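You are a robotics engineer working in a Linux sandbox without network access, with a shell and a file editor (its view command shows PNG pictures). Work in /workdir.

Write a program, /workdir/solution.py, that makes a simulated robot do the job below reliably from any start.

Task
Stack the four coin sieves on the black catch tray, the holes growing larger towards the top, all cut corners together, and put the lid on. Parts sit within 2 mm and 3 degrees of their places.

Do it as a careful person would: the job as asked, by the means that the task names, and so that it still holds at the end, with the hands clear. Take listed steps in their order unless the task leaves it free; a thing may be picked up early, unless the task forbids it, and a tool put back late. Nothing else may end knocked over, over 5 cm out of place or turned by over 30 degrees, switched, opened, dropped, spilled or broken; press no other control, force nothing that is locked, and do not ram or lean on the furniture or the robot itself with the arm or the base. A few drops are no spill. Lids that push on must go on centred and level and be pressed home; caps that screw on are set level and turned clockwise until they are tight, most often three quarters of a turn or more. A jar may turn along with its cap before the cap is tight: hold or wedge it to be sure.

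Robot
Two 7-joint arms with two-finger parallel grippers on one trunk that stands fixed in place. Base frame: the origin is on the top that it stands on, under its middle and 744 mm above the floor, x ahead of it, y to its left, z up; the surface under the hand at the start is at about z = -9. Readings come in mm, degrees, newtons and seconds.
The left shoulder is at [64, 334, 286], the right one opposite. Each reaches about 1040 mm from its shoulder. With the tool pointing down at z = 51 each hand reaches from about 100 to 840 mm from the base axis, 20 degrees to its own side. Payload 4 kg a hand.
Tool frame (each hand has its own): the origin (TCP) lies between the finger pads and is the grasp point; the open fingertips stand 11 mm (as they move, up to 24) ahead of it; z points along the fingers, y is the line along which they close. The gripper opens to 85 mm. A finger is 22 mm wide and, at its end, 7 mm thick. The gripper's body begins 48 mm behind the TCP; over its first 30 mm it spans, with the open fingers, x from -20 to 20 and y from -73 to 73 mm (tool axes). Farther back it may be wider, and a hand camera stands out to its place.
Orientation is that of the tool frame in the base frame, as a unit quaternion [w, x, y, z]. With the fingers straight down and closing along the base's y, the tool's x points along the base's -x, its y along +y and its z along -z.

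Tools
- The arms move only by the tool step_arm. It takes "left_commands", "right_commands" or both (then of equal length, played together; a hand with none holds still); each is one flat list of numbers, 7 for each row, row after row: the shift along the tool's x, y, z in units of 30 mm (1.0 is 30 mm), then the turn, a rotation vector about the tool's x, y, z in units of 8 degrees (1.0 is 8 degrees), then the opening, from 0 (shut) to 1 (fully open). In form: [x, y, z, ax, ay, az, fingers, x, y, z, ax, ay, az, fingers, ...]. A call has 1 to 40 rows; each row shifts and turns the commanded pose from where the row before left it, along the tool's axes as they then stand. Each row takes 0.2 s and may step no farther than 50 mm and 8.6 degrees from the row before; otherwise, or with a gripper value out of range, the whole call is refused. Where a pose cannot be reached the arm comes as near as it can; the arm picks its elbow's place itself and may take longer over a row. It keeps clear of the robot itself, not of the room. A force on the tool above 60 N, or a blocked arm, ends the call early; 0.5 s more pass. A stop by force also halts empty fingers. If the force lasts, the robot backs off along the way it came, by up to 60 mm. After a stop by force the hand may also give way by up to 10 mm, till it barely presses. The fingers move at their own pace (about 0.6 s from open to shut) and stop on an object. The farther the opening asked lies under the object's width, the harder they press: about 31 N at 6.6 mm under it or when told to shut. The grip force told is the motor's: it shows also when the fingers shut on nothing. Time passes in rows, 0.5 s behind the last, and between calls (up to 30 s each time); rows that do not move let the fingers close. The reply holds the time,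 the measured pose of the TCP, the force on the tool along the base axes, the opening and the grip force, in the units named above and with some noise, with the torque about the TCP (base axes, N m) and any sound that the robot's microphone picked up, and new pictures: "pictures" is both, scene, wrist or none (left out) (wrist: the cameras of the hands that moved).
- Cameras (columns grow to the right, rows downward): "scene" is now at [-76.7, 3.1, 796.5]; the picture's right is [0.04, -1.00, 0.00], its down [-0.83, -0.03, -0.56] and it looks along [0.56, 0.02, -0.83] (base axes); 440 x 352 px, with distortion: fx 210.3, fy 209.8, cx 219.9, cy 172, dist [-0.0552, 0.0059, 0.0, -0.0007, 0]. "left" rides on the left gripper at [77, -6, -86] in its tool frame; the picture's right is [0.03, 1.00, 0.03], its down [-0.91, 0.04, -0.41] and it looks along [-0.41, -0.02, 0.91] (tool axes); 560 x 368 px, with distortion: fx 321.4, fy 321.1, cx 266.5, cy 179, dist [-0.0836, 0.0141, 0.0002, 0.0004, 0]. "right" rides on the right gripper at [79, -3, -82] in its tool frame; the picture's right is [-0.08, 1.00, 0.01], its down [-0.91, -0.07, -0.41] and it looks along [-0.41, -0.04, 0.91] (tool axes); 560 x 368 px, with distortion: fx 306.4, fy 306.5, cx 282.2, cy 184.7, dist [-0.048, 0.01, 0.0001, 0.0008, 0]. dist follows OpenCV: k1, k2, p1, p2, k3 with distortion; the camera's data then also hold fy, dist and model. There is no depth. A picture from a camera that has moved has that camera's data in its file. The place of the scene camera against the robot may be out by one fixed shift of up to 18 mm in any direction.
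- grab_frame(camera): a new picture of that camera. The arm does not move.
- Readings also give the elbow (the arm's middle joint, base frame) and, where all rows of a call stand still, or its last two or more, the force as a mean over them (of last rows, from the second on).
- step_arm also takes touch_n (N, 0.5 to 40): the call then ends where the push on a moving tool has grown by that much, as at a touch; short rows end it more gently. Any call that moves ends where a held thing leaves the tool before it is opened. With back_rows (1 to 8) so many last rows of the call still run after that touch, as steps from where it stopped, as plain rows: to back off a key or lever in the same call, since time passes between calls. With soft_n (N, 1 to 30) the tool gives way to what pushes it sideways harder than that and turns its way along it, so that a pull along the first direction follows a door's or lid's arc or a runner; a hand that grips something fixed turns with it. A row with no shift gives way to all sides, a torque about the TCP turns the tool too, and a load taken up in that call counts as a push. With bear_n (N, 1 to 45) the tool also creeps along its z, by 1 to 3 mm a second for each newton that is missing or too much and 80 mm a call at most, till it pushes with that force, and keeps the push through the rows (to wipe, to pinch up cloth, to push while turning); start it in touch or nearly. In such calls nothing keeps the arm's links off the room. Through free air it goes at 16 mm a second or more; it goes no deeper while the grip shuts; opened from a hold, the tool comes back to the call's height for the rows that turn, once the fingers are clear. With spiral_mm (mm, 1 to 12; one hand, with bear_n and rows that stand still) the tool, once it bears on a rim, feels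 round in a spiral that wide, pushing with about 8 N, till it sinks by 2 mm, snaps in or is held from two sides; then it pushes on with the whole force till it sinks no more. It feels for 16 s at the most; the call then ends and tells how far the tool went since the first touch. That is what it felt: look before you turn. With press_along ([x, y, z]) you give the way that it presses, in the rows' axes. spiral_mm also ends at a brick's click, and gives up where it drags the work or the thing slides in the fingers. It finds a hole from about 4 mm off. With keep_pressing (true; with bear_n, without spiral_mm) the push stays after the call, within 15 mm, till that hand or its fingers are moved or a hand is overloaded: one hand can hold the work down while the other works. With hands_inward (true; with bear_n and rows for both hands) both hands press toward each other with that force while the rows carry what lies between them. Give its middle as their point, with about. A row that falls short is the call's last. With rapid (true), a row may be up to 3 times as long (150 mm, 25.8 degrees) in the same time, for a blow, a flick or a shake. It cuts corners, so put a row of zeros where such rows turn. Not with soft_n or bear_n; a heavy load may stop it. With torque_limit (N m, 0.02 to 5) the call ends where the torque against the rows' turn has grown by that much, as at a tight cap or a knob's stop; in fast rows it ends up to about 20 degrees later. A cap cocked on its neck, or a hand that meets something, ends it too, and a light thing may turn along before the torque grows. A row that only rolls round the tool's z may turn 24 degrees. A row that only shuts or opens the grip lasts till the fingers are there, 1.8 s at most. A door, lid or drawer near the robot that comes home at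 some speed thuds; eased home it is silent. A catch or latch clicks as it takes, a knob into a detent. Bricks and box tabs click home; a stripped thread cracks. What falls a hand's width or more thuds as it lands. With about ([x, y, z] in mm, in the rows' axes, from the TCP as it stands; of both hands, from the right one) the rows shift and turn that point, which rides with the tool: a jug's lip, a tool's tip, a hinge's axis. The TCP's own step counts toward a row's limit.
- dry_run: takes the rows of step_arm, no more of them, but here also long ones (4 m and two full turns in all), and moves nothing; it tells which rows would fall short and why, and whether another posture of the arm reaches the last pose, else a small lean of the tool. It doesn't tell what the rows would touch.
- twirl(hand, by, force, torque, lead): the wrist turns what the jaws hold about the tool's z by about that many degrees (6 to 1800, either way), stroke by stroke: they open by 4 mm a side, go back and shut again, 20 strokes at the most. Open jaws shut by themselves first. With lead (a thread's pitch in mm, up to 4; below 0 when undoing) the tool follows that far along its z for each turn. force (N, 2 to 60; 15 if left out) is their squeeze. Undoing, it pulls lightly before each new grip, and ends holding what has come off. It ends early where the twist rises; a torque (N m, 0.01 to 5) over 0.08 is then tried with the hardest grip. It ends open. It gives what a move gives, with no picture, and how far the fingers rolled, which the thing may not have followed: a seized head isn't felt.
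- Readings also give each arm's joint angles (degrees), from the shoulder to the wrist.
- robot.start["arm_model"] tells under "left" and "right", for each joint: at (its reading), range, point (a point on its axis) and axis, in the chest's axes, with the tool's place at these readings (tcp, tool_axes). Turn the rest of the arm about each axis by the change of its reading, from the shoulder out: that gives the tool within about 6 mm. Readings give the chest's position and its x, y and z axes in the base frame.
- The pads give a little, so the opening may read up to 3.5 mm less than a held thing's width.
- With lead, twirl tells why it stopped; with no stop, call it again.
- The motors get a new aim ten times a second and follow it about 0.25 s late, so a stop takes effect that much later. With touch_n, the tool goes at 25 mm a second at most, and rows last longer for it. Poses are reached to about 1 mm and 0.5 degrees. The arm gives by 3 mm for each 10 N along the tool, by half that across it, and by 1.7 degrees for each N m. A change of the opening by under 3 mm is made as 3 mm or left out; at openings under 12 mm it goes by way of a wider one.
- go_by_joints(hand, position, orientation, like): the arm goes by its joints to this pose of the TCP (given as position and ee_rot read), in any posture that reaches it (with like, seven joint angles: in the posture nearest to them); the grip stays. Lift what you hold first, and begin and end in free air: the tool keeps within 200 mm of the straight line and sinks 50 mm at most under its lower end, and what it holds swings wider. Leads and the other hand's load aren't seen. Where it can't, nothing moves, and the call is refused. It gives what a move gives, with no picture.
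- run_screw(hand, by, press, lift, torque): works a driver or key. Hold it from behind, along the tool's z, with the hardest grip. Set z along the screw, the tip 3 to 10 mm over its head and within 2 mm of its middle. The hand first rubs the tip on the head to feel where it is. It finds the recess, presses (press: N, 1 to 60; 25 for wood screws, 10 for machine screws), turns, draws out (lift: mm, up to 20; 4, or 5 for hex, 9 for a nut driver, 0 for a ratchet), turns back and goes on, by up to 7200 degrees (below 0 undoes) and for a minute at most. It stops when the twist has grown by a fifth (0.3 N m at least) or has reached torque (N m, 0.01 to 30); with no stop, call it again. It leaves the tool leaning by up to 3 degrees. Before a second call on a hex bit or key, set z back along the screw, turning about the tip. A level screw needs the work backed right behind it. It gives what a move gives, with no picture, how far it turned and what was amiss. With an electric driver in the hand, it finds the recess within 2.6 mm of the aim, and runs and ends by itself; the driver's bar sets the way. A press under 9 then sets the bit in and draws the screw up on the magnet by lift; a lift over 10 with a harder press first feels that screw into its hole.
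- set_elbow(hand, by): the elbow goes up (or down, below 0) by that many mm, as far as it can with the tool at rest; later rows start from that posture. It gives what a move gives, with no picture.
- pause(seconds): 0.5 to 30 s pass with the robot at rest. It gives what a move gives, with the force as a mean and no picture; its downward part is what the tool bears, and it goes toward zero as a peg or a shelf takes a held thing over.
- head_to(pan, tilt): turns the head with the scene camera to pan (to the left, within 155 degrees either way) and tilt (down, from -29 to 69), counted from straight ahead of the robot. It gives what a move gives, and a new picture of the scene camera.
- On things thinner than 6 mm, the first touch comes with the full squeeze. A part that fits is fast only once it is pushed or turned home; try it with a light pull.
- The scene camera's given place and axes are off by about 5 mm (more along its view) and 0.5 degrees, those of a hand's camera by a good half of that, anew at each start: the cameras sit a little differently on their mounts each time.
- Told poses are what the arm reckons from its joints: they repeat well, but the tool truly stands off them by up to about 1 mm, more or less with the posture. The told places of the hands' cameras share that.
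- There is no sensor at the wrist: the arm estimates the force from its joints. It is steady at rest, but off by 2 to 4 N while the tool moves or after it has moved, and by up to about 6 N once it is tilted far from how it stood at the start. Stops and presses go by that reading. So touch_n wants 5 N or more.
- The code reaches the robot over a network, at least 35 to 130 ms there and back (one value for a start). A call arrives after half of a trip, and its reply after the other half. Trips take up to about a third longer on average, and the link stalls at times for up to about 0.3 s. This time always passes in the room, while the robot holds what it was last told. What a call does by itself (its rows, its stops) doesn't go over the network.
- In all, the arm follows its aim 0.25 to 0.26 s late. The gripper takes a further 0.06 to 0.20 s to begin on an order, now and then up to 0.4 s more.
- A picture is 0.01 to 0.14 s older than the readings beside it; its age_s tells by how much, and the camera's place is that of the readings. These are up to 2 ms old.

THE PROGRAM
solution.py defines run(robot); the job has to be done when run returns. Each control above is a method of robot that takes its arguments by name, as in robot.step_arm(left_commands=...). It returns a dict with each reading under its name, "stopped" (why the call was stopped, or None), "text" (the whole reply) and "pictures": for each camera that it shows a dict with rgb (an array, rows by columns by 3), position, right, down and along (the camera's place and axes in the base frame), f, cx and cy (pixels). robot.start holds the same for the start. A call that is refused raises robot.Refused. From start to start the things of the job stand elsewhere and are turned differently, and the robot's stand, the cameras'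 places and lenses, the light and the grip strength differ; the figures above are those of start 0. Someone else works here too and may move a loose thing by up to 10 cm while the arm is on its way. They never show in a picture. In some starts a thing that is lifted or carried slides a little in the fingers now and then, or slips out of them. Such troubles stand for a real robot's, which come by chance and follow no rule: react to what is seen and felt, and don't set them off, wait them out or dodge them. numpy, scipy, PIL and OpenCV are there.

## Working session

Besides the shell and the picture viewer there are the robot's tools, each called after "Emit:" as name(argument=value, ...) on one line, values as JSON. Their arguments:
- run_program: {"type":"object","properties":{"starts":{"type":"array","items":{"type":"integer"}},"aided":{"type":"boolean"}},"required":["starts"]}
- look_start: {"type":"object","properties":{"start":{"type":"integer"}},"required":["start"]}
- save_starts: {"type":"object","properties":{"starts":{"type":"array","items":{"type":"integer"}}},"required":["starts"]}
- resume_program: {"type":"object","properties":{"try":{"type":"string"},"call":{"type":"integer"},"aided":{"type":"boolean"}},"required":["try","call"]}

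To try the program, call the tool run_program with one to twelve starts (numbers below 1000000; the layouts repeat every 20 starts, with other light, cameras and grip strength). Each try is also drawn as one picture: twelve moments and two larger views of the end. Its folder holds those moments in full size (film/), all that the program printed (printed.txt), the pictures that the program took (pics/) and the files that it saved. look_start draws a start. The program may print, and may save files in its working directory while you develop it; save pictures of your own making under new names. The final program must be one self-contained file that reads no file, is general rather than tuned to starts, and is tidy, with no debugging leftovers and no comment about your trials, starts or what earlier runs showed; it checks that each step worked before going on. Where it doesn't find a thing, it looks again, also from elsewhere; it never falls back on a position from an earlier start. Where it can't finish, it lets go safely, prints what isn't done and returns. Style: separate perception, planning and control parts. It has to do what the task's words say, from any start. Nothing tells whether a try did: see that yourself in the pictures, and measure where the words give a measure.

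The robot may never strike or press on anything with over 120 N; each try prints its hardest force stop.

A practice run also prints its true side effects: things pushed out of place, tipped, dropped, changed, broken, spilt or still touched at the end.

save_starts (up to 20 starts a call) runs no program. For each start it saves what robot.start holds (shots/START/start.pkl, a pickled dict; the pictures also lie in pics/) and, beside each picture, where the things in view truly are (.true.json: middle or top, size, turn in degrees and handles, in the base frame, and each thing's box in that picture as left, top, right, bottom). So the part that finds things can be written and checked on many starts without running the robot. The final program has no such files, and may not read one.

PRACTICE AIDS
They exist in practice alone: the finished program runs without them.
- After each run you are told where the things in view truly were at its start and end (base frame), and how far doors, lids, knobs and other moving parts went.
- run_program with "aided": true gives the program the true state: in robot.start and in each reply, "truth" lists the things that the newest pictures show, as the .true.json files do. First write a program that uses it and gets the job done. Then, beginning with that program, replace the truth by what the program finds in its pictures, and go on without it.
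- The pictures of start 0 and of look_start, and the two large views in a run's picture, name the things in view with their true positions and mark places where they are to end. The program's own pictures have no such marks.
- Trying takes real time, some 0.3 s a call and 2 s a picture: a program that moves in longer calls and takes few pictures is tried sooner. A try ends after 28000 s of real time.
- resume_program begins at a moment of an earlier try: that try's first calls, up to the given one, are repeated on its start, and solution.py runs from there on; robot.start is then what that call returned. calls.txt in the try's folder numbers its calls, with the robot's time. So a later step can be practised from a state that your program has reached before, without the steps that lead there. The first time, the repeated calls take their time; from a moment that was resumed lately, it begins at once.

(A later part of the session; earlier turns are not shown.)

Emit:
run_program(starts=[0,9], aided=true)

```text
start 0: the program crashed; ended at 51 s after 26 calls; force stops 0; side effects: none; picture: runs/007_start0/film.png
truly, at the start (base frame, mm): catch tray middle [520.0, 164.0, 11.0], turned 47.0 degrees; blue coin sieve middle [318.0, -144.0, 11.0], turned -80.0 degrees; yellow coin sieve middle [688.0, 126.0, 11.0], turned 1.0 degrees; red coin sieve middle [322.0, 126.0, 11.0], turned 13.0 degrees; green coin sieve middle [704.0, -128.0, 11.0], turned -179.0 degrees; sorter lid middle [497.0, -121.0, 12.0], turned -1.0 degrees; grey desk pad middle [525.0, 9.0, -7.0], turned -176.0 degrees
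truly, at the end (base frame, mm): catch tray middle [520.0, 164.0, 11.0], turned 47.0 degrees; blue coin sieve middle [318.0, -144.0, 11.0], turned -80.0 degrees; yellow coin sieve middle [688.0, 126.0, 11.0], turned 1.0 degrees; red coin sieve middle [322.0, 126.0, 11.0], turned 13.0 degrees; green coin sieve middle [704.0, -128.0, 11.0], turned -179.0 degrees; sorter lid middle [497.0, -121.0, 12.0], turned -1.0 degrees; grey desk pad middle [525.0, 9.0, -7.0], turned -176.0 degrees
Traceback (most recent call last):
  File "solution.py", line 1447, in run
    try: _run(ROBOT)
         ~~~~^^^^^^^
  File "solution.py", line 1396, in run
    job.build()
    ~~~~~~~~~^^
  File "solution.py", line 1384, in build
    self.check_stack()
    ~~~~~~~~~~~~~~~~^^
  File "solution.py", line 1309, in check_stack
    goal = self.planner.steady_place(top)
  File "solution.py", line 969, in steady_place
    inward, margin = scene.mat_edge_by(tray) or (UP, np.inf)
                     ~~~~~~~~~~~~~~~~~^^^^^^
  File "solution.py", line 1427, in w
    r=f(*a,**k);note('      *',name,*show(r,*a,**k));return r
  File "solution.py", line 719, in mat_edge_by
    edge = find_straight_edge(self.overviews, np.r_[part.pose[:2, 3], self.ground])
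  File "solution.py", line 574, in find_straight_edge
    contrast = np.linalg.norm(contrast, axis=-1) / count
               ~~~~~~~~~~~~~~^^^^^^^^^^^^^^^^^^^
numpy.exceptions.AxisError: axis -1 is out of bounds for array of dimension 0

start 9: the program crashed; ended at 52 s after 26 calls; force stops 0; side effects: none; picture: runs/007_start9/film.png
truly, at the start (base frame, mm): catch tray middle [477.0, -115.0, 14.0], turned -23.0 degrees; blue coin sieve middle [666.0, 71.0, 14.0], turned -55.0 degrees; yellow coin sieve middle [230.0, -76.0, 14.0], turned 33.0 degrees; red coin sieve middle [499.0, 37.0, 14.0], turned 69.0 degrees; green coin sieve middle [289.0, 115.0, 14.0], turned 87.0 degrees; sorter lid middle [708.0, -118.0, 15.0], turned 48.0 degrees; grey desk pad middle [469.0, -39.0, -4.0], turned -3.0 degrees
truly, at the end (base frame, mm): catch tray middle [477.0, -115.0, 14.0], turned -23.0 degrees; blue coin sieve middle [666.0, 71.0, 14.0], turned -55.0 degrees; yellow coin sieve middle [230.0, -76.0, 14.0], turned 33.0 degrees; red coin sieve middle [499.0, 37.0, 14.0], turned 69.0 degrees; green coin sieve middle [289.0, 115.0, 14.0], turned 87.0 degrees; sorter lid middle [708.0, -118.0, 15.0], turned 48.0 degrees; grey desk pad middle [469.0, -39.0, -4.0], turned -3.0 degrees
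Traceback (most recent call last):
  File "solution.py", line 1447, in run
    try: _run(ROBOT)
         ~~~~^^^^^^^
  File "solution.py", line 1396, in run
    job.build()
    ~~~~~~~~~^^
  File "solution.py", line 1384, in build
    self.check_stack()
    ~~~~~~~~~~~~~~~~^^
  File "solution.py", line 1309, in check_stack
    goal = self.planner.steady_place(top)
  File "solution.py", line 969, in steady_place
    inward, margin = scene.mat_edge_by(tray) or (UP, np.inf)
                     ~~~~~~~~~~~~~~~~~^^^^^^
  File "solution.py", line 1427, in w
    r=f(*a,**k);note('      *',name,*show(r,*a,**k));return r
  File "solution.py", line 719, in mat_edge_by
    edge = find_straight_edge(self.overviews, np.r_[part.pose[:2, 3], self.ground])
  File "solution.py", line 574, in find_straight_edge
    contrast = np.linalg.norm(contrast, axis=-1) / count
               ~~~~~~~~~~~~~~^^^^^^^^^^^^^^^^^^^
numpy.exceptions.AxisError: axis -1 is out of bounds for array of dimension 0
```

```bash
cd /workdir && wc -l src/*.py dev/*.py && cat src/a_common.py && cat dev/mk.sh
```

```text
  150 src/a_common.py
  574 src/b_see.py
  256 src/c_plan.py
  418 src/d_arm.py
   75 dev/aided.py
   40 dev/base.py
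   36 dev/lib.py
   52 dev/logger.py
   14 dev/mont.py
   38 dev/p1.py
   36 dev/p2.py
   21 dev/p3.py
 1710 total
"""Stacks the coin sieves on the catch tray, smallest holes first, and puts the lid on.

Lengths are in mm and angles in degrees. A pose is a 4 x 4 matrix. A part's frame lies in the
middle of its rim (of the lid: its plate's top) with z up and the cut corner toward +x, -y.
"""
from dataclasses import dataclass
from functools import partial
from itertools import combinations, product

import cv2
import numpy as np
from scipy import ndimage
from scipy.spatial.transform import Rotation

# ======================================================================================
# Geometry
# ======================================================================================

HANDS = ("right", "left")
UP = np.array([0.0, 0.0, 1.0])
FINGERS_DOWN = np.diag([-1.0, 1.0, -1.0, 1.0])

# Proportions of a set 110 mm wide; the scale of the set at hand is measured.
HALF = 55.0             # half the width
CUT = 28.5              # what the cut corner takes off a side
WALL = 3.0              # wall thickness
HEIGHT = 32.3           # of the tray, and of a sieve with its foot
FOOT = 6.7              # how deep a foot sinks into the part below
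PLATE = 3.2             # thickness of the lid's plate
FLOOR = (28.4, 30.1)    # depth of a sieve floor's two faces under the rim
HOLE_PITCH = 29.3
KNOB_TOP, KNOB_RADIUS = 23.6, 13.2
STANDING = {"tray": HEIGHT, "sieve": HEIGHT, "lid": PLATE + FOOT}
SIDE = {"tray": HEIGHT, "sieve": HEIGHT - FOOT, "lid": PLATE}
FINGERTIP = 24.0        # ahead of the TCP, with the fingers nearly shut
FULL_OPENING = 85.0


def make_pose(rotation, position):
    pose = np.eye(4)
    pose[:3, :3], pose[:3, 3] = rotation, position
    return pose


def shift(x, y, z):
    return make_pose(np.eye(3), (x, y, z))


def turn(x, y, z):
    return make_pose(Rotation.from_rotvec((x, y, z), degrees=True).as_matrix(), 0.0)


def from_twist(twist):
    """The pose made of a shift and a rotation vector."""
    return shift(*twist[:3]) @ turn(*twist[3:])


def to_twist(pose):
    return np.r_[pose[:3, 3], Rotation.from_matrix(pose[:3, :3]).as_rotvec(degrees=True)]


def inverse(pose):
    return make_pose(pose[:3, :3].T, -pose[:3, :3].T @ pose[:3, 3])


def transform(pose, points):
    return points @ pose[:3, :3].T + pose[:3, 3]


def unit(vectors):
    return vectors / np.maximum(np.linalg.norm(vectors, axis=-1, keepdims=True), 1e-12)


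def wrap(angle):
    return (angle + 180.0) % 360.0 - 180.0


def bearing(vector):
    return np.degrees(np.arctan2(vector[1], vector[0]))


def angle_between(a, b):
    return np.degrees(np.arccos(np.clip(unit(a) @ unit(b), -1.0, 1.0)))


def tilt_of(pose):
    return angle_between(pose[:3, 2], UP)


def level_pose(x, y, z, yaw):
    c, s = np.cos(np.radians(yaw)), np.sin(np.radians(yaw))
    return np.array([[c, -s, 0, x], [s, c, 0, y], [0, 0, 1, z], [0, 0, 0, 1]])


def levelled(pose):
    return level_pose(*pose[:3, 3], bearing(pose[:2, 0] + pose[1::-1, 1] * (1, -1)))


def distance(a, b):
    """How far apart two poses are, seen from above."""
    return np.linalg.norm((a - b)[:2, 3])


def corners(inset=0.0):
    """The five corners of the outline, anticlockwise."""
    half = HALF - inset
    short = HALF - CUT - inset * np.tan(np.pi / 8)
    return np.array([[half, -short], [half, half], [-half, half], [-half, -half], [short, -half]])


def outline(spacing, inset=0.0, z=0.0, spare=4.0):
    """Points along the outline that keep `spare` off its corners, their outward normals
    and the numbers of their sides."""
    points, normals, sides = [], [], []
    ends = corners(inset)
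    for side, (a, b) in enumerate(zip(ends, np.roll(ends, -1, axis=0))):
        length, along = np.linalg.norm(b - a), unit(b - a)
        for distance in np.linspace(spare, length - spare, int(length / spacing) + 1):
            points.append([*(a + along * distance), z])
            normals.append([along[1], -along[0], 0.0])
            sides.append(side)
    return np.array(points), np.array(normals), np.array(sides)


def body_corners(kind, scale):
    return np.array([(x, y, z) for x, y in corners() for z in (0.0, -SIDE[kind])]) * scale


def beyond_outline(points):
    """How far points of a part's frame lie outside its outline; negative inside."""
    x, y = points[..., 0], points[..., 1]
    return np.maximum(np.maximum(abs(x), abs(y)) - HALF, (x - y - 2 * HALF + CUT) / np.sqrt(2))


def tool_pose(reading, hand):
    w, x, y, z = reading[hand + "_ee_rot"]
    return make_pose(Rotation.from_quat([x, y, z, w]).as_matrix(), reading[hand + "_position"])


@dataclass(eq=False)
class Part:
    kind: str                   # "tray", "sieve" or "lid"
    pose: np.ndarray = None
    tint: np.ndarray = None     # lightness and two chroma values
    hole: float = 0.0           # diameter of a sieve's holes, at scale 1

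    def __str__(self):
        return f"sieve with {self.hole:.0f} mm holes" if self.kind == "sieve" else self.kind


cd /workdir; cat src/*.py dev/logger.py > solution.py; python3 -m py_compile solution.py; rm -rf __pycache__
```

```bash
cd /workdir && sed -n 1,420p src/b_see.py
```

```text
# ======================================================================================
# Perception
# ======================================================================================

EDGE_WEIGHTS = np.float32([1.0, 2.5, 2.5])     # cameras blur chroma more than luma
HOLE_CENTRES = HOLE_PITCH * np.array([(x, y, 0) for x in (-1, 0, 1) for y in (-1, 0, 1)
                                      if (x, y) != (1, -1)])
INSIDE_RIM = np.vstack([outline(6.0, inset)[0] for inset in (2, 5, 8, 11)])
QUARTER_TURNS = [turn(0, 0, yaw) for yaw in (0, 90, 180, 270)]
PAD_EDGES = np.array([[(-10.8, 42.5, -14.0), (-10.6, 42.5, 7.0)],      # of an open finger
                      [(-7.0, 42.5, 10.6), (8.0, 42.5, 10.3)],
                      [(10.5, 44.0, 8.0), (10.9, 44.0, -22.0)]])
FINGER_BODIES = [(11, [(0, 0), (7, 0), (7, -38), (0, -38)]),           # half width, profile
                 (8, [(7, -7), (12, -9), (17, -42), (7, -42)]),
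                 (12, [(0, -40), (31, -44), (50, -64), (0, -64)])]

# How far a fit may stray from its start: shifts and turns in the part's frame.
ANYHOW = (10.0, 10.0, 15.0, 8.0, 8.0, 8.0)
ABOUT_LEVEL = (10.0, 10.0, 2.0, 0.6, 0.6, 8.0)
LYING_AS_BEFORE = (10.0, 10.0, 1.0, 0.3, 0.3, 8.0)
IN_THE_FINGERS = (5.0, 5.0, 8.0, 3.0, 3.0, 5.0)


def sample(image, pixels):
    grid = np.asarray(pixels, np.float32).reshape(-1, pixels.shape[-2], 2)
    values = cv2.remap(image, grid, None, cv2.INTER_LINEAR, borderMode=cv2.BORDER_REPLICATE)
    return values.reshape(pixels.shape[:-1] + image.shape[2:])


def circle(count):
    angles = np.arange(count) * 2 * np.pi / count
    return np.c_[np.cos(angles), np.sin(angles), np.zeros(count)]


def normals_to(directions):
    return unit(directions[..., ::-1] * (1, -1))


def edges_of(part, seated, spacing):
    """A part's edges: points, their outward normals, their sides (-1 for a hole) and the
    normals of the two faces that meet there."""
    rim, out, sides = outline(spacing)
    yield rim, out, sides, UP, -UP if part.kind == "lid" else out
    if part.kind == "tray":
        yield rim - 1.5 * out - HEIGHT * UP, out, sides, out, -UP
    if part.kind == "sieve":
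        slant = -UP if seated else unit(6.0 * out - 3.5 * UP)
        yield rim - 0.4 * out - SIDE["sieve"] * UP, out, sides, out, slant
        yield rim * 0.93 - (HEIGHT - 0.8) * UP, out, sides, slant, -UP
        ring = circle(int(70 / spacing))
        for centre, (depth, face) in product(HOLE_CENTRES, zip(FLOOR, (UP, -UP))):
            yield centre + ring * part.hole / 2 - depth * UP, -ring, [-1] * len(ring), face, -ring


class Shape:
    """The points by which a part is told in a picture."""

    def __init__(self, part, scale, seated=False, spacing=5.0):
        self.kind, self.scale = part.kind, scale
        self.hue = np.float32(unit(part.tint * (0, 1, 1))) if part.kind == "sieve" else None
        edges = list(edges_of(part, seated, spacing))
        self.proportions, out, self.first, self.second = (
            np.vstack([np.broadcast_to(edge[i], edge[0].shape) for edge in edges])
            for i in (0, 1, 3, 4))
        self.sides = np.concatenate([edge[2] for edge in edges])
        self.points = self.proportions * scale
        self.along = np.cross(UP, out)
        self.outward = unit(self.first + self.second + 0.01 * out)
        # A rim has creases just inside its edge. A wall seen at a grazing angle mirrors
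        # the ground, which blurs its lower edge.
        self.outermost = (self.sides >= 0) & (part.kind != "lid")
        self.trust = np.where(self.outermost & (self.points[:, 2] < 0), 0.3, 1.0)

    def silhouette(self, eye):
        """Which of the points part the thing from its background, seen from the eye."""
        rays = eye / self.scale - self.proportions
        shown = ((rays * self.first).sum(-1) > 0) != ((rays * self.second).sum(-1) > 0)
        at_rim = self.proportions - rays * self.proportions[:, 2:] / np.maximum(rays[..., 2:], 1e-6)
        past_walls = (rays[..., 2] < 0) | (beyond_outline(at_rim) < -WALL - 1.5)
        return shown & ((self.sides >= 0) | past_walls)

    def change_at_edge(self, own, colours):
        """The way that colours change outward over an edge: a sieve's hue fades, the tray's
        black lightens, and the lid's own colour turns into any other."""
        if self.kind == "sieve":
            return -self.hue
        return unit((colours - own * (self.kind == "lid")) * EDGE_WEIGHTS)


class View:
    """A picture of a hand's camera."""

    def __init__(self, reading, hand):
        picture = reading["pictures"][hand]
        axes = np.column_stack([picture[key] for key in ("right", "down", "along")])
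        self.camera = make_pose(Rotation.from_matrix(axes).as_matrix(), picture["position"])
        self.tool = tool_pose(reading, hand)
        self.focal = np.array([picture["f"], picture.get("fy", picture["f"])])
        self.centre = np.array([picture["cx"], picture["cy"]])
        self.distortion = picture.get("dist", np.zeros(5))
        colours = cv2.cvtColor(np.asarray(picture["rgb"], np.uint8), cv2.COLOR_RGB2YCrCb)
        self.colours = cv2.GaussianBlur(colours - np.float32([0, 128, 128]), (0, 0), 0.7)
        self.slopes = [cv2.Sobel(self.colours * EDGE_WEIGHTS / 8, -1, *order)
                       for order in ((1, 0), (0, 1))]
        self.grain = np.median(np.linalg.norm(self.slopes[0], axis=2))
        self.clear = np.zeros(colours.shape[:2], np.float32)
        self.clear[3:-3, 3:-3] = 1.0

    @property
    def eye(self):
        return self.camera[:3, 3]

    def project(self, points):
        points = transform(inverse(self.camera), points)
        depth = np.maximum(points[..., 2], 1.0)
        x, y = np.clip(points[..., 0] / depth, -3, 3), np.clip(points[..., 1] / depth, -3, 3)
        k1, k2, p1, p2, k3 = self.distortion
        r2 = np.minimum(x * x + y * y, 2.0)
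        radial = 1 + r2 * (k1 + r2 * (k2 + r2 * k3))
        bent = np.stack([x * radial + 2 * p1 * x * y + p2 * (r2 + 2 * x * x),
                         y * radial + 2 * p2 * x * y + p1 * (r2 + 2 * y * y)], axis=-1)
        return bent * self.focal + self.centre

    def shows(self, pixels):
        return sample(self.clear, pixels) > 0.99

    def hide(self, points):
        """Marks the picture as covered by the convex body that has these corners."""
        hull = cv2.convexHull(np.int32(self.project(points)))
        cv2.fillConvexPoly(self.clear, hull, 0.0)
        cv2.polylines(self.clear, [hull], True, 0.0, 7)

    def hide_fingers(self, width):
        tip = np.array([0.0, width / 2, np.sqrt(57.0 ** 2 - (width / 2 - 5.0) ** 2) - 33.0])
        for (half, profile), side in product(FINGER_BODIES, (1, -1)):
            body = np.array([(x, y, z) for x in (-half, half) for y, z in profile])
            self.hide(transform(self.tool, (tip + body) * (1, side, 1)))

    def colour_of(self, pose, scale):
        """The colour of the part at this pose."""
        pixels = self.project(transform(pose, INSIDE_RIM * scale))
        colours = sample(self.colours, pixels)[self.shows(pixels)]
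        return np.median(colours, axis=0) if len(colours) else np.zeros(3)

    def edge_strength(self, pixels, normals, toward):
        """How sharply the colour changes in a given way along the normals, not across them."""
        by_x, by_y = ((sample(slope, pixels) * toward).sum(-1) for slope in self.slopes)
        x, y = normals[..., 0], normals[..., 1]
        return by_x * x + by_y * y - 0.5 * abs(by_x * y - by_y * x)

    def find_edges(self, pixels, normals, reach, toward, outermost):
        """The distance along each normal to a clear edge, and its strength (0 for none).
        Of several it takes the innermost, or where asked the outermost."""
        steps = np.arange(-np.ceil(2 * reach) - 1, np.ceil(2 * reach) + 2) / 2
        line = pixels[:, None] + steps[:, None] * normals[:, None]
        strength = self.edge_strength(line, normals[:, None], toward(sample(self.colours, line)))
        before, middle, after = strength[:, :-2], strength[:, 1:-1], strength[:, 2:]
        peaks = middle * ((middle >= before) & (middle > after) & self.shows(line)[:, 1:-1])
        clear = peaks > np.maximum(0.4 * peaks.max(axis=1, keepdims=True), 1.0 + self.grain)
        order = np.arange(1, clear.shape[1] + 1)
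        chosen = (clear * np.where(outermost[:, None], order, order[::-1])).argmax(axis=1)
        at = np.arange(len(pixels)), chosen
        curve = np.minimum(before[at] - 2 * middle[at] + after[at], -1e-6)
        offsets = steps[1:-1][chosen] + 0.25 * (before[at] - after[at]) / curve
        return offsets * clear[at], peaks[at] * clear[at]


class Camera:
    """A hand's camera. Its told place is off by some millimetres; the dark pads of the
    open fingers, which it always has in view, tell by how much."""

    def __init__(self, reading, hand):
        self.hand, self.offsets = hand, []
        self.mount = None
        self.focal = self.view(reading).focal[0]

    def view(self, reading):
        view, width = View(reading, self.hand), reading[self.hand + "_gripper_width"]
        if width > FULL_OPENING - 1.0:
            self.offsets.append(self.offset_from_pads(view))
        if self.offsets:
            view.camera = view.camera @ shift(*np.median(self.offsets, axis=0))
        self.mount = inverse(view.tool) @ view.camera
        view.hide_fingers(width)
        return view

    @staticmethod
    def offset_from_pads(view):
        ends = transform(view.tool, np.vstack([PAD_EDGES, PAD_EDGES[:, ::-1] * (1, -1, 1)]))
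        points = np.linspace(ends[:, 0], ends[:, 1], 10).reshape(-1, 3)
        normals = np.tile(normals_to(view.project(ends[:, 1]) - view.project(ends[:, 0])), (10, 1))
        brightness = np.log(view.colours[..., 0] + 20.0)
        grid = np.array(list(product(range(-7, 8), repeat=3))) * (1, 1, 2)
        best = np.zeros(3)
        for step in (1.5, 0.5, 0.15):
            offsets = best + step * grid
            pixels = view.project(points - (offsets @ view.camera[:3, :3].T)[:, None])
            outside, inside = (sample(brightness, pixels + side * (1 + 2.5 * step) * normals)
                               for side in (1, -1))
            best = offsets[np.tanh(2 * (outside - inside)).sum(axis=1).argmax()]
        return best


class TopView:
    """A picture's edges (all, or those of one hue) as they fall on a level plane,
    sorted by direction."""

    CELL, DIRECTIONS, SLIDE = 2.5, 16, 12

    def __init__(self, view, height, hue=None):
        self.eye, self.height = view.eye, height
        above = max(self.eye[2] - height, 50.0)
        extent = self.CELL * np.ceil((1.3 * above + 100.0) / self.CELL)
        ticks = np.arange(-extent, extent, self.CELL / 2) - self.CELL / 4
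        self.corner = self.eye[:2] - extent
        x, y = np.meshgrid(self.eye[0] + ticks, self.eye[1] + ticks)
        pixels = view.project(np.dstack([x, y, np.full_like(x, height)]))
        blur = 0.25 * self.CELL * view.focal[0] / above
        colours = sample(cv2.GaussianBlur(view.colours, (0, 0), blur), pixels) * EDGE_WEIGHTS
        if hue is not None:
            colours = colours @ np.outer(hue, 2 * hue)
        by_x, by_y = (cv2.Sobel(colours / 8, -1, *order) for order in ((1, 0), (0, 1)))
        shown = view.shows(pixels)
        weight = shown / ((by_x ** 2 + by_y ** 2).sum(2) + 60.0)
        straight, slanted = (
            cv2.resize(cv2.GaussianBlur(layer.sum(2) * weight, (0, 0), 1.3), None, fx=0.5, fy=0.5)
            for layer in (by_x ** 2 - by_y ** 2, 2 * by_x * by_y))
        edges = np.float32([2 * (straight * c + slanted * s) - np.hypot(straight, slanted)
                            for c, s, _ in circle(self.DIRECTIONS)]).clip(min=0)
        size = 2 * self.SLIDE + 1
        self.windows = np.lib.stride_tricks.sliding_window_view(edges, (size, size), (1, 2))
        spaced = np.s_[::4 * self.SLIDE, ::4 * self.SLIDE]
        self.places = np.dstack([x, y])[spaced][shown[spaced]]    # sliding covers the rest

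    def match(self, shape, poses):
        """Slides the shape sideways from each pose to where it fits best: scores and poses."""
        poses = np.array(poses).reshape(-1, 4, 4)
        scores = np.zeros(len(poses))
        for first in range(0, len(poses), 1000):
            self.match_batch(shape, poses[first:first + 1000], scores[first:first + 1000])
        return scores, poses

    def match_batch(self, shape, poses, scores):
        turns, places = poses[:, :3, :3], poses[:, None, :3, 3]
        shown = shape.silhouette((self.eye - places) @ turns)
        rays = shape.points @ turns.transpose(0, 2, 1) + places - self.eye
        ahead = rays + shape.along @ turns.transpose(0, 2, 1)
        depth = self.height - self.eye[2]
        flat, flat_ahead = (ray[..., :2] * depth / ray[..., 2:] for ray in (rays, ahead))
        along = flat_ahead - flat
        ways = np.rint(np.arctan2(along[..., 0], -along[..., 1]) / np.pi * self.DIRECTIONS)
        ways = ways.astype(int) % self.DIRECTIONS
        cells = np.rint((flat + self.eye[:2] - self.corner) / self.CELL).astype(int) - self.SLIDE
        cells = np.clip(cells, 0, self.windows.shape[1] - 1)
        for i, used in enumerate(shown):
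            fits = self.windows[ways[i, used], cells[i, used, 1], cells[i, used, 0]].sum(0)
            row, column = divmod(fits.argmax(), len(fits))
            scores[i] = fits[row, column] / (used.sum() + 5)
            slide = (np.array([column, row]) - self.SLIDE) * self.CELL
            poses[i, :2, 3] += slide * (poses[i, 2, 3] - self.eye[2]) / depth


def best_distinct(scores, poses, count, apart=8.0, turned=10.0, least=0.05):
    """The best few poses that differ from one another."""
    scores, chosen = scores.copy(), []
    while len(chosen) < count and scores.max(initial=0.0) > least:
        best = poses[scores.argmax()]
        chosen.append(best)
        alike = (poses[:, :3, :3] * best[:3, :3]).sum((1, 2)) > 1 + 2 * np.cos(np.radians(turned))
        scores[alike & (np.linalg.norm(poses[:, :3, 3] - best[:3, 3], axis=1) < apart)] = 0.0
    return chosen


@dataclass
class Sighting:
    pose: np.ndarray
    eye: np.ndarray
    matched: float = 0.0    # share of the edge points in view that lie on an edge
    in_view: float = 0.0    # share of the edge points that are in view
    sides: int = 0          # sides of the outline that were found
    cut: float = 0.0        # how plainly the right corner is the cut one

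    @property
    def merit(self):
        return max(self.matched + 0.1 * self.cut - 0.3, 0.0) * np.sqrt(self.in_view)


def best_of(sightings):
    return max(sightings, key=lambda sighting: sighting.merit, default=None)


def bareness_of_cut(view, pose, shape):
    """From -1 to 1: by how much less of the part shows in the corner that should be cut
    than in the barest of the other three."""
    patch = shape.scale * np.array([(x, -y, 0) for x, y in product((40, 45, 50), repeat=2) if x + y > 85])
    pixels = view.project(np.array([transform(pose @ quarter, patch) for quarter in QUARTER_TURNS]))
    own, tints = tint(view.colour_of(pose, shape.scale)), tint(sample(view.colours, pixels))
    if shape.kind == "lid":
        bare = np.linalg.norm(tints - own, axis=-1)
    else:
        bare = np.maximum((tints - own) @ ((1, 0, 0) if shape.hue is None else -shape.hue), 0)
    bare = np.median(bare * view.shows(pixels), axis=1)
    return (bare[0] - bare[1:].max()) / (bare.max() + 0.02)


NUDGES = [from_twist(0.01 * axis) for axis in np.eye(6)]


def fit_shape(view, shape, start, leeway=ANYHOW):
    """Draws a shape onto the edges in the picture, searching ever less far for them.
    A seventh unknown takes up the amount by which blur makes the part look fatter."""
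    stiffness = np.diag(1 / np.array([*leeway, 0.3]) ** 2)
    toward = partial(shape.change_at_edge, view.colour_of(start, shape.scale))
    pixels_per_mm = view.focal[0] / max(np.linalg.norm(start[:3, 3] - view.eye), 80.0)
    tolerance = max(1.0, 0.6 * pixels_per_mm)
    pose, fatter = start, 0.0
    for reach in np.maximum(np.array([5.0, 4.0, 2.5, 1.0, 0.7]) * pixels_per_mm, 1.5 * tolerance):
        chosen = np.flatnonzero(shape.silhouette(transform(inverse(pose), view.eye)))
        shown = view.shows(view.project(transform(pose, shape.points)))[chosen]
        chosen = chosen[shown]
        if len(chosen) < 15:
            return Sighting(start, view.eye)
        points, sides, trust = shape.points[chosen], shape.sides[chosen], shape.trust[chosen]
        pixels = view.project(transform(pose, points))
        along, outward = (view.project(transform(pose, points + 0.1 * way[chosen])) - pixels
                          for way in (shape.along, shape.outward))
        normals = normals_to(along)
        normals *= np.sign((normals * outward).sum(1, keepdims=True))
        offsets, strength = view.find_edges(pixels, normals, reach, toward, shape.outermost[chosen])
        offsets -= fatter
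        found = np.minimum(strength / (0.3 * np.median(strength) + 1.0), 1.0)
        moves = [(view.project(transform(pose @ nudge, points)) - pixels) * 100 for nudge in NUDGES]
        slopes = np.c_[(moves * normals).sum(2).T, np.ones(len(points))]
        pull = stiffness @ np.r_[to_twist(inverse(start) @ pose), fatter]
        step = np.zeros(7)
        for spread in np.geomspace(reach, 0.7 * tolerance, 6):
            weights = trust * found / (1 + ((offsets - slopes @ step) / spread) ** 2) ** 2 / 2
            step = np.linalg.solve(slopes.T * weights @ slopes + stiffness,
                                   slopes.T * weights @ offsets - pull)
        pose, fatter = pose @ from_twist(step[:6]), fatter + step[6]
    hits = found * np.clip(1.5 - abs(offsets - slopes @ step) / tolerance, 0.0, 1.0)
    whole = sum(hits[sides == side].sum() > max(3, (sides == side).sum() / 3) for side in range(5))
    return Sighting(pose, view.eye, np.average(hits, weights=trust), shown.mean(), whole,
                    bareness_of_cut(view, pose, shape))


def measure_holes(view, shape, pose):
    """The diameter (at scale 1) of the holes of a sieve at this pose, or 0 if none show."""
    radii = np.arange(5.0, 14.5, 0.1)
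    spokes = np.tile(circle(24), (len(HOLE_CENTRES), 1))
    centres = np.repeat(HOLE_CENTRES, 24, axis=0)
    eye = transform(inverse(pose), view.eye) / shape.scale
    centres[:, 2] = np.where(((eye - centres) * spokes).sum(1) > 0, -FLOOR[0], -FLOOR[1])
    rays = centres[:, None] + radii[:, None] * spokes[:, None]
    pixels = view.project(transform(pose, rays * shape.scale))
    pixels = pixels[view.shows(pixels).all(axis=1)]
    if len(pixels) < 48:
        return 0.0
    strength = view.edge_strength(pixels, unit(pixels[:, -1:] - pixels[:, :1]), shape.hue)
    best = ndimage.gaussian_filter1d(strength.mean(axis=0), 3.0).argmax()
    return 2 * radii[best] if np.median(strength[:, best]) > 1.5 else 0.0


def tint(colours):
    """Colours in terms that hardly change with the light."""
    luma = colours[..., :1] + 20.0
    return np.concatenate([0.3 * np.log(luma / 100.0), colours[..., 1:] / luma], axis=-1)


def search(view, part, scale, starts, leeway=ANYHOW, turns=QUARTER_TURNS, seated=False):
    """The best sighting of a part within sliding distance of the starts, turned by any of
    the turns."""
    coarse, fine = (Shape(part, scale, seated, spacing) for spacing in (12.0, 5.0))
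    top = TopView(view, np.mean([start[2, 3] for start in starts]), coarse.hue)
    poses = best_distinct(*top.match(coarse, starts), 3) or starts[:1]
    return best_of(fit_shape(view, fine, pose @ way, leeway) for pose, way in product(poses, turns))


def lying_poses(places, heights):
    """Level poses that, with the quarter turns, face every way."""
    return [level_pose(*place, height, yaw)
            for place, height, yaw in product(places, heights, range(0, 90, 6))]


def spot_parts(view):
    """The parts in an overview picture, each with its sighting, all taken to be at scale 1.
    They lie about level with the robot's foot."""
    top = TopView(view, HEIGHT / 2)
    matches = [top.match(Shape(Part(kind), 1.0, spacing=12.0),
                         lying_poses(top.places, STANDING[kind] + np.array([-10, 10])))
               for kind in ("tray", "lid")]
    scores, poses = map(np.concatenate, zip(*matches))
    for pose in best_distinct(scores, poses, 8, apart=80.0, turned=120.0, least=0.15):
        shade = tint(view.colour_of(pose, 1.0))
        kind = "sieve" if np.linalg.norm(shade[1:]) > 0.11 else "tray" if shade[0] < 0 else "lid"
        part = Part(kind, pose, shade, 0.7 * HOLE_PITCH if kind == "sieve" else 0.0)
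        heights = STANDING[kind] + np.arange(-24, 36, 12)
        sighting = search(view, part, 1.0, lying_poses([pose[:2, 3]], heights))
        if kind == "sieve":
            part.hole = measure_holes(view, Shape(part, 1.0), sighting.pose)
            sighting = fit_shape(view, Shape(part, 1.0), sighting.pose)
        if sighting.matched > 0.7 and sighting.sides >= 4 and (part.hole or kind != "sieve"):
            part.pose, part.tint = sighting.pose, tint(view.colour_of(sighting.pose, 1.0))
            yield part, sighting


def find_straight_edge(views, point):
    """The clearest long straight edge on the surface near a point, as its normal and its
    offset from the point along that normal; None if there is none."""
    normals, offsets = circle(360)[:180], np.arange(-90.0, 91.0, 3.0)
    along = np.cross(UP, normals)[:, None, None] * np.linspace(-280, 280, 57)[:, None]
    lines = point + normals[:, None, None] * offsets[:, None, None] + along
    contrast, count = 0.0, 20.0
    for view in views:
        pixels = view.project(lines)
        shown = view.shows(pixels)
        shown = shown[:, 2:] & shown[:, :-2]
        colours = sample(view.colours, pixels) * EDGE_WEIGHTS
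        change = colours[:, 2:] - colours[:, :-2]
```

```bash
cd /workdir && sed -n 421,900p src/b_see.py
```

```text
        change /= np.linalg.norm(change, axis=-1, keepdims=True) + 15.0
        contrast += (change * shown[..., None]).sum(axis=2)
        count += shown.sum(axis=2)
    contrast = np.linalg.norm(contrast, axis=-1) / count
    i, j = np.unravel_index(contrast.argmax(), contrast.shape)
    return (normals[i], offsets[j + 1]) if contrast[i, j] > 0.2 else None


def likely_places(view, part):
    """The middles of the patches in view that have the part's colour and about its size."""
    cell, height = 5.0, part.pose[2, 3]
    ticks = np.arange(-450.0, 450.0, cell)
    x, y = np.meshgrid(view.eye[0] + ticks, view.eye[1] + ticks)
    points = np.dstack([x, y, np.full_like(x, height)])
    pixels = view.project(points)
    tints = tint(sample(view.colours, pixels))
    if part.kind == "sieve":
        alike = np.linalg.norm((tints - part.tint)[..., 1:], axis=-1) / np.hypot(*part.tint[1:])
    else:
        alike = np.linalg.norm(tints - part.tint, axis=-1) / 0.25
    alike = np.exp(-(2 * alike) ** 2) * view.shows(pixels)
    patches = ndimage.uniform_filter(alike, 21) - 0.8 * ndimage.uniform_filter(alike, 37)
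    for _ in range(3):
        best = np.unravel_index(patches.argmax(), patches.shape)
        if patches[best] > 0.05:
            yield points[best]
        patches[np.linalg.norm(points - points[best], axis=-1) < 90.0] = 0.0


def leaning_poses(eye, through, heights):
    """Poses on a line of sight that, with the quarter turns, lean and face every way."""
    leans = [np.eye(4)] + [turn(*tilt * axis) for tilt in (10, 20, 30, 41, 53, 65)
                           for axis in circle(round(32 * np.sin(np.radians(tilt))))]
    places = [eye + (through - eye) * (height - eye[2]) / (through - eye)[2] for height in heights]
    facings = [turn(0, 0, yaw) for yaw in np.arange(0, 90, 7.5)]
    return [shift(*place) @ lean @ facing for place, lean, facing in product(places, leans, facings)]


class Scene:
    """What the pictures have shown of the parts."""

    def __init__(self):
        self.parts = []
        self.scale = 1.0
        self.ground = 0.0       # height of what the parts lie on
        self.area = None        # two opposite corners of where they were found
        self.overviews = []
        self.sightings = {}     # the one that each part's pose comes from
        self.rays = []          # (part, eye, way from there to the part if it had scale 1)

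    def nearest_in_tint(self, shade):
        return min(self.parts, key=lambda part: np.linalg.norm(unit(part.tint) - unit(shade)))

    def note(self, part, sighting):
        part.pose = levelled(sighting.pose) if tilt_of(sighting.pose) < 1.5 else sighting.pose
        self.sightings[part] = sighting

    def add_ray(self, part, sighting, scale):
        if part.kind == "sieve" and sighting.in_view > 0.8:
            self.rays.append((part, sighting.eye, (sighting.pose[:3, 3] - sighting.eye) / scale))

    def add_overview(self, view):
        for spotted, sighting in list(spot_parts(view)):
            view.hide(transform(spotted.pose, body_corners(spotted.kind, 1.05)))
            part = next((known for known in self.parts if known.kind == spotted.kind and (
                known.kind != "sieve" or angle_between(known.tint[1:], spotted.tint[1:]) < 25.0)),
                spotted)
            if part is spotted:
                self.parts.append(part)
            if part is spotted or sighting.merit > self.sightings[part].merit:
                part.tint, part.hole = spotted.tint, spotted.hole
                self.note(part, sighting)
            self.add_ray(part, sighting, 1.0)

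    def measure_set(self):
        """Takes the scale from sieves seen from two places, and from it all distances."""
        scales, weights = [self.scale], [1.0]
        for (part, eye, ray), (other, other_eye, other_ray) in combinations(self.rays, 2):
            base, change = other_eye - eye, ray - other_ray
            scale = base @ change / max(change @ change, 1.0)
            if part is other and abs(scale - 1) < 0.15 and np.linalg.norm(base - scale * change) < 6:
                scales.append(scale)
                weights.append(change @ change)
        scale = np.median(np.repeat(scales, np.int32(np.ceil(np.divide(weights, 1000.0)))))
        for part, sighting in self.sightings.items():
            ray = part.pose[:3, 3] - sighting.eye
            part.pose = shift(*ray * (scale / self.scale - 1)) @ part.pose
        self.scale = scale
        rims = [part.pose[2, 3] for part in self.parts if part.kind == "sieve"]
        self.ground = np.percentile(rims, 70) - HEIGHT * scale
        places = np.array([part.pose[:2, 3] for part in self.parts])
        self.area = np.array([places.min(axis=0), places.max(axis=0)])

    def resting_height(self, part):
        return self.ground + STANDING[part.kind] * self.scale

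    def guesses(self, view, part):
        """Ever wider sets of poses: as the part was, lying elsewhere, leaning on something."""
        rest = self.resting_height(part)
        if part.kind == "tray":
            yield lying_poses([part.pose[:2, 3]], [rest])
        else:
            yield [part.pose @ level_pose(0, 0, z, yaw) for z, yaw in product((0, -7, 7), (0, -5, 5))]
        places = list(likely_places(view, part))
        for place in places:
            yield lying_poses([place[:2]], [rest])
        highest = max(other.pose[2, 3] for other in self.parts) + HALF
        for place in places if part.kind != "tray" else []:
            step = 0.05 * max(view.eye[2] - highest, 150.0)
            yield leaning_poses(view.eye, place, np.arange(rest, min(highest, view.eye[2] - 100), step))

    def locate(self, view, part):
        """Looks for a part in a picture and notes where it is. Returns the sighting, or None."""
        sure, least = (0.7, 0.55) if part.kind == "tray" else (0.88, 0.7)
        leeway = ABOUT_LEVEL if part.kind == "tray" else ANYHOW
        sightings = []
        for starts in self.guesses(view, part):
            sighting = search(view, part, self.scale, starts, leeway)
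            shade = tint(view.colour_of(sighting.pose, self.scale))
            if sighting.matched > least and sighting.sides >= 3 and self.nearest_in_tint(shade) is part:
                sightings.append(sighting)
                if sighting.matched > sure:
                    break
        if sightings:
            self.note(part, best_of(sightings))
        return best_of(sightings)

    def follow(self, view, part):
        """The pose of a part that may be partly hidden, if it is still about where it was."""
        shape = Shape(part, self.scale)
        sighting = fit_shape(view, shape, part.pose, LYING_AS_BEFORE)
        return sighting.pose if sighting.matched > (0.5 if part.kind == "tray" else 0.65) else None

    def find_held(self, view, part, expected):
        """The pose of a held part, which may have slid or swung in the fingers; or None."""
        sighting = fit_shape(view, Shape(part, self.scale), expected, IN_THE_FINGERS)
        if sighting.matched < 0.85:
            in_hand = inverse(view.tool) @ expected
            starts = [view.tool @ turn(sag, swing, twist) @ shift(0, 0, slide) @ in_hand
                      for sag, swing, twist, slide
                      in product((-5, 0, 5), range(-21, 22, 7), (-4, 0, 4), range(-4, 17, 4))]
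            sighting = best_of([sighting, search(view, part, self.scale, starts, IN_THE_FINGERS,
                                                 turns=[np.eye(4)])])
        return sighting.pose if sighting.matched > 0.65 else None

    def mat_edge_by(self, part):
        """The edge of the mat near a part: the way onto the mat, and how far the part's
        middle is on it. None if no edge is near."""
        edge = find_straight_edge(self.overviews, np.r_[part.pose[:2, 3], self.ground])
        if edge is None:
            return None
        normal, offset = edge
        side = np.sign((self.area.mean(axis=0) - part.pose[:2, 3]) @ normal[:2] - offset)
        return side * normal, -side * offset
```

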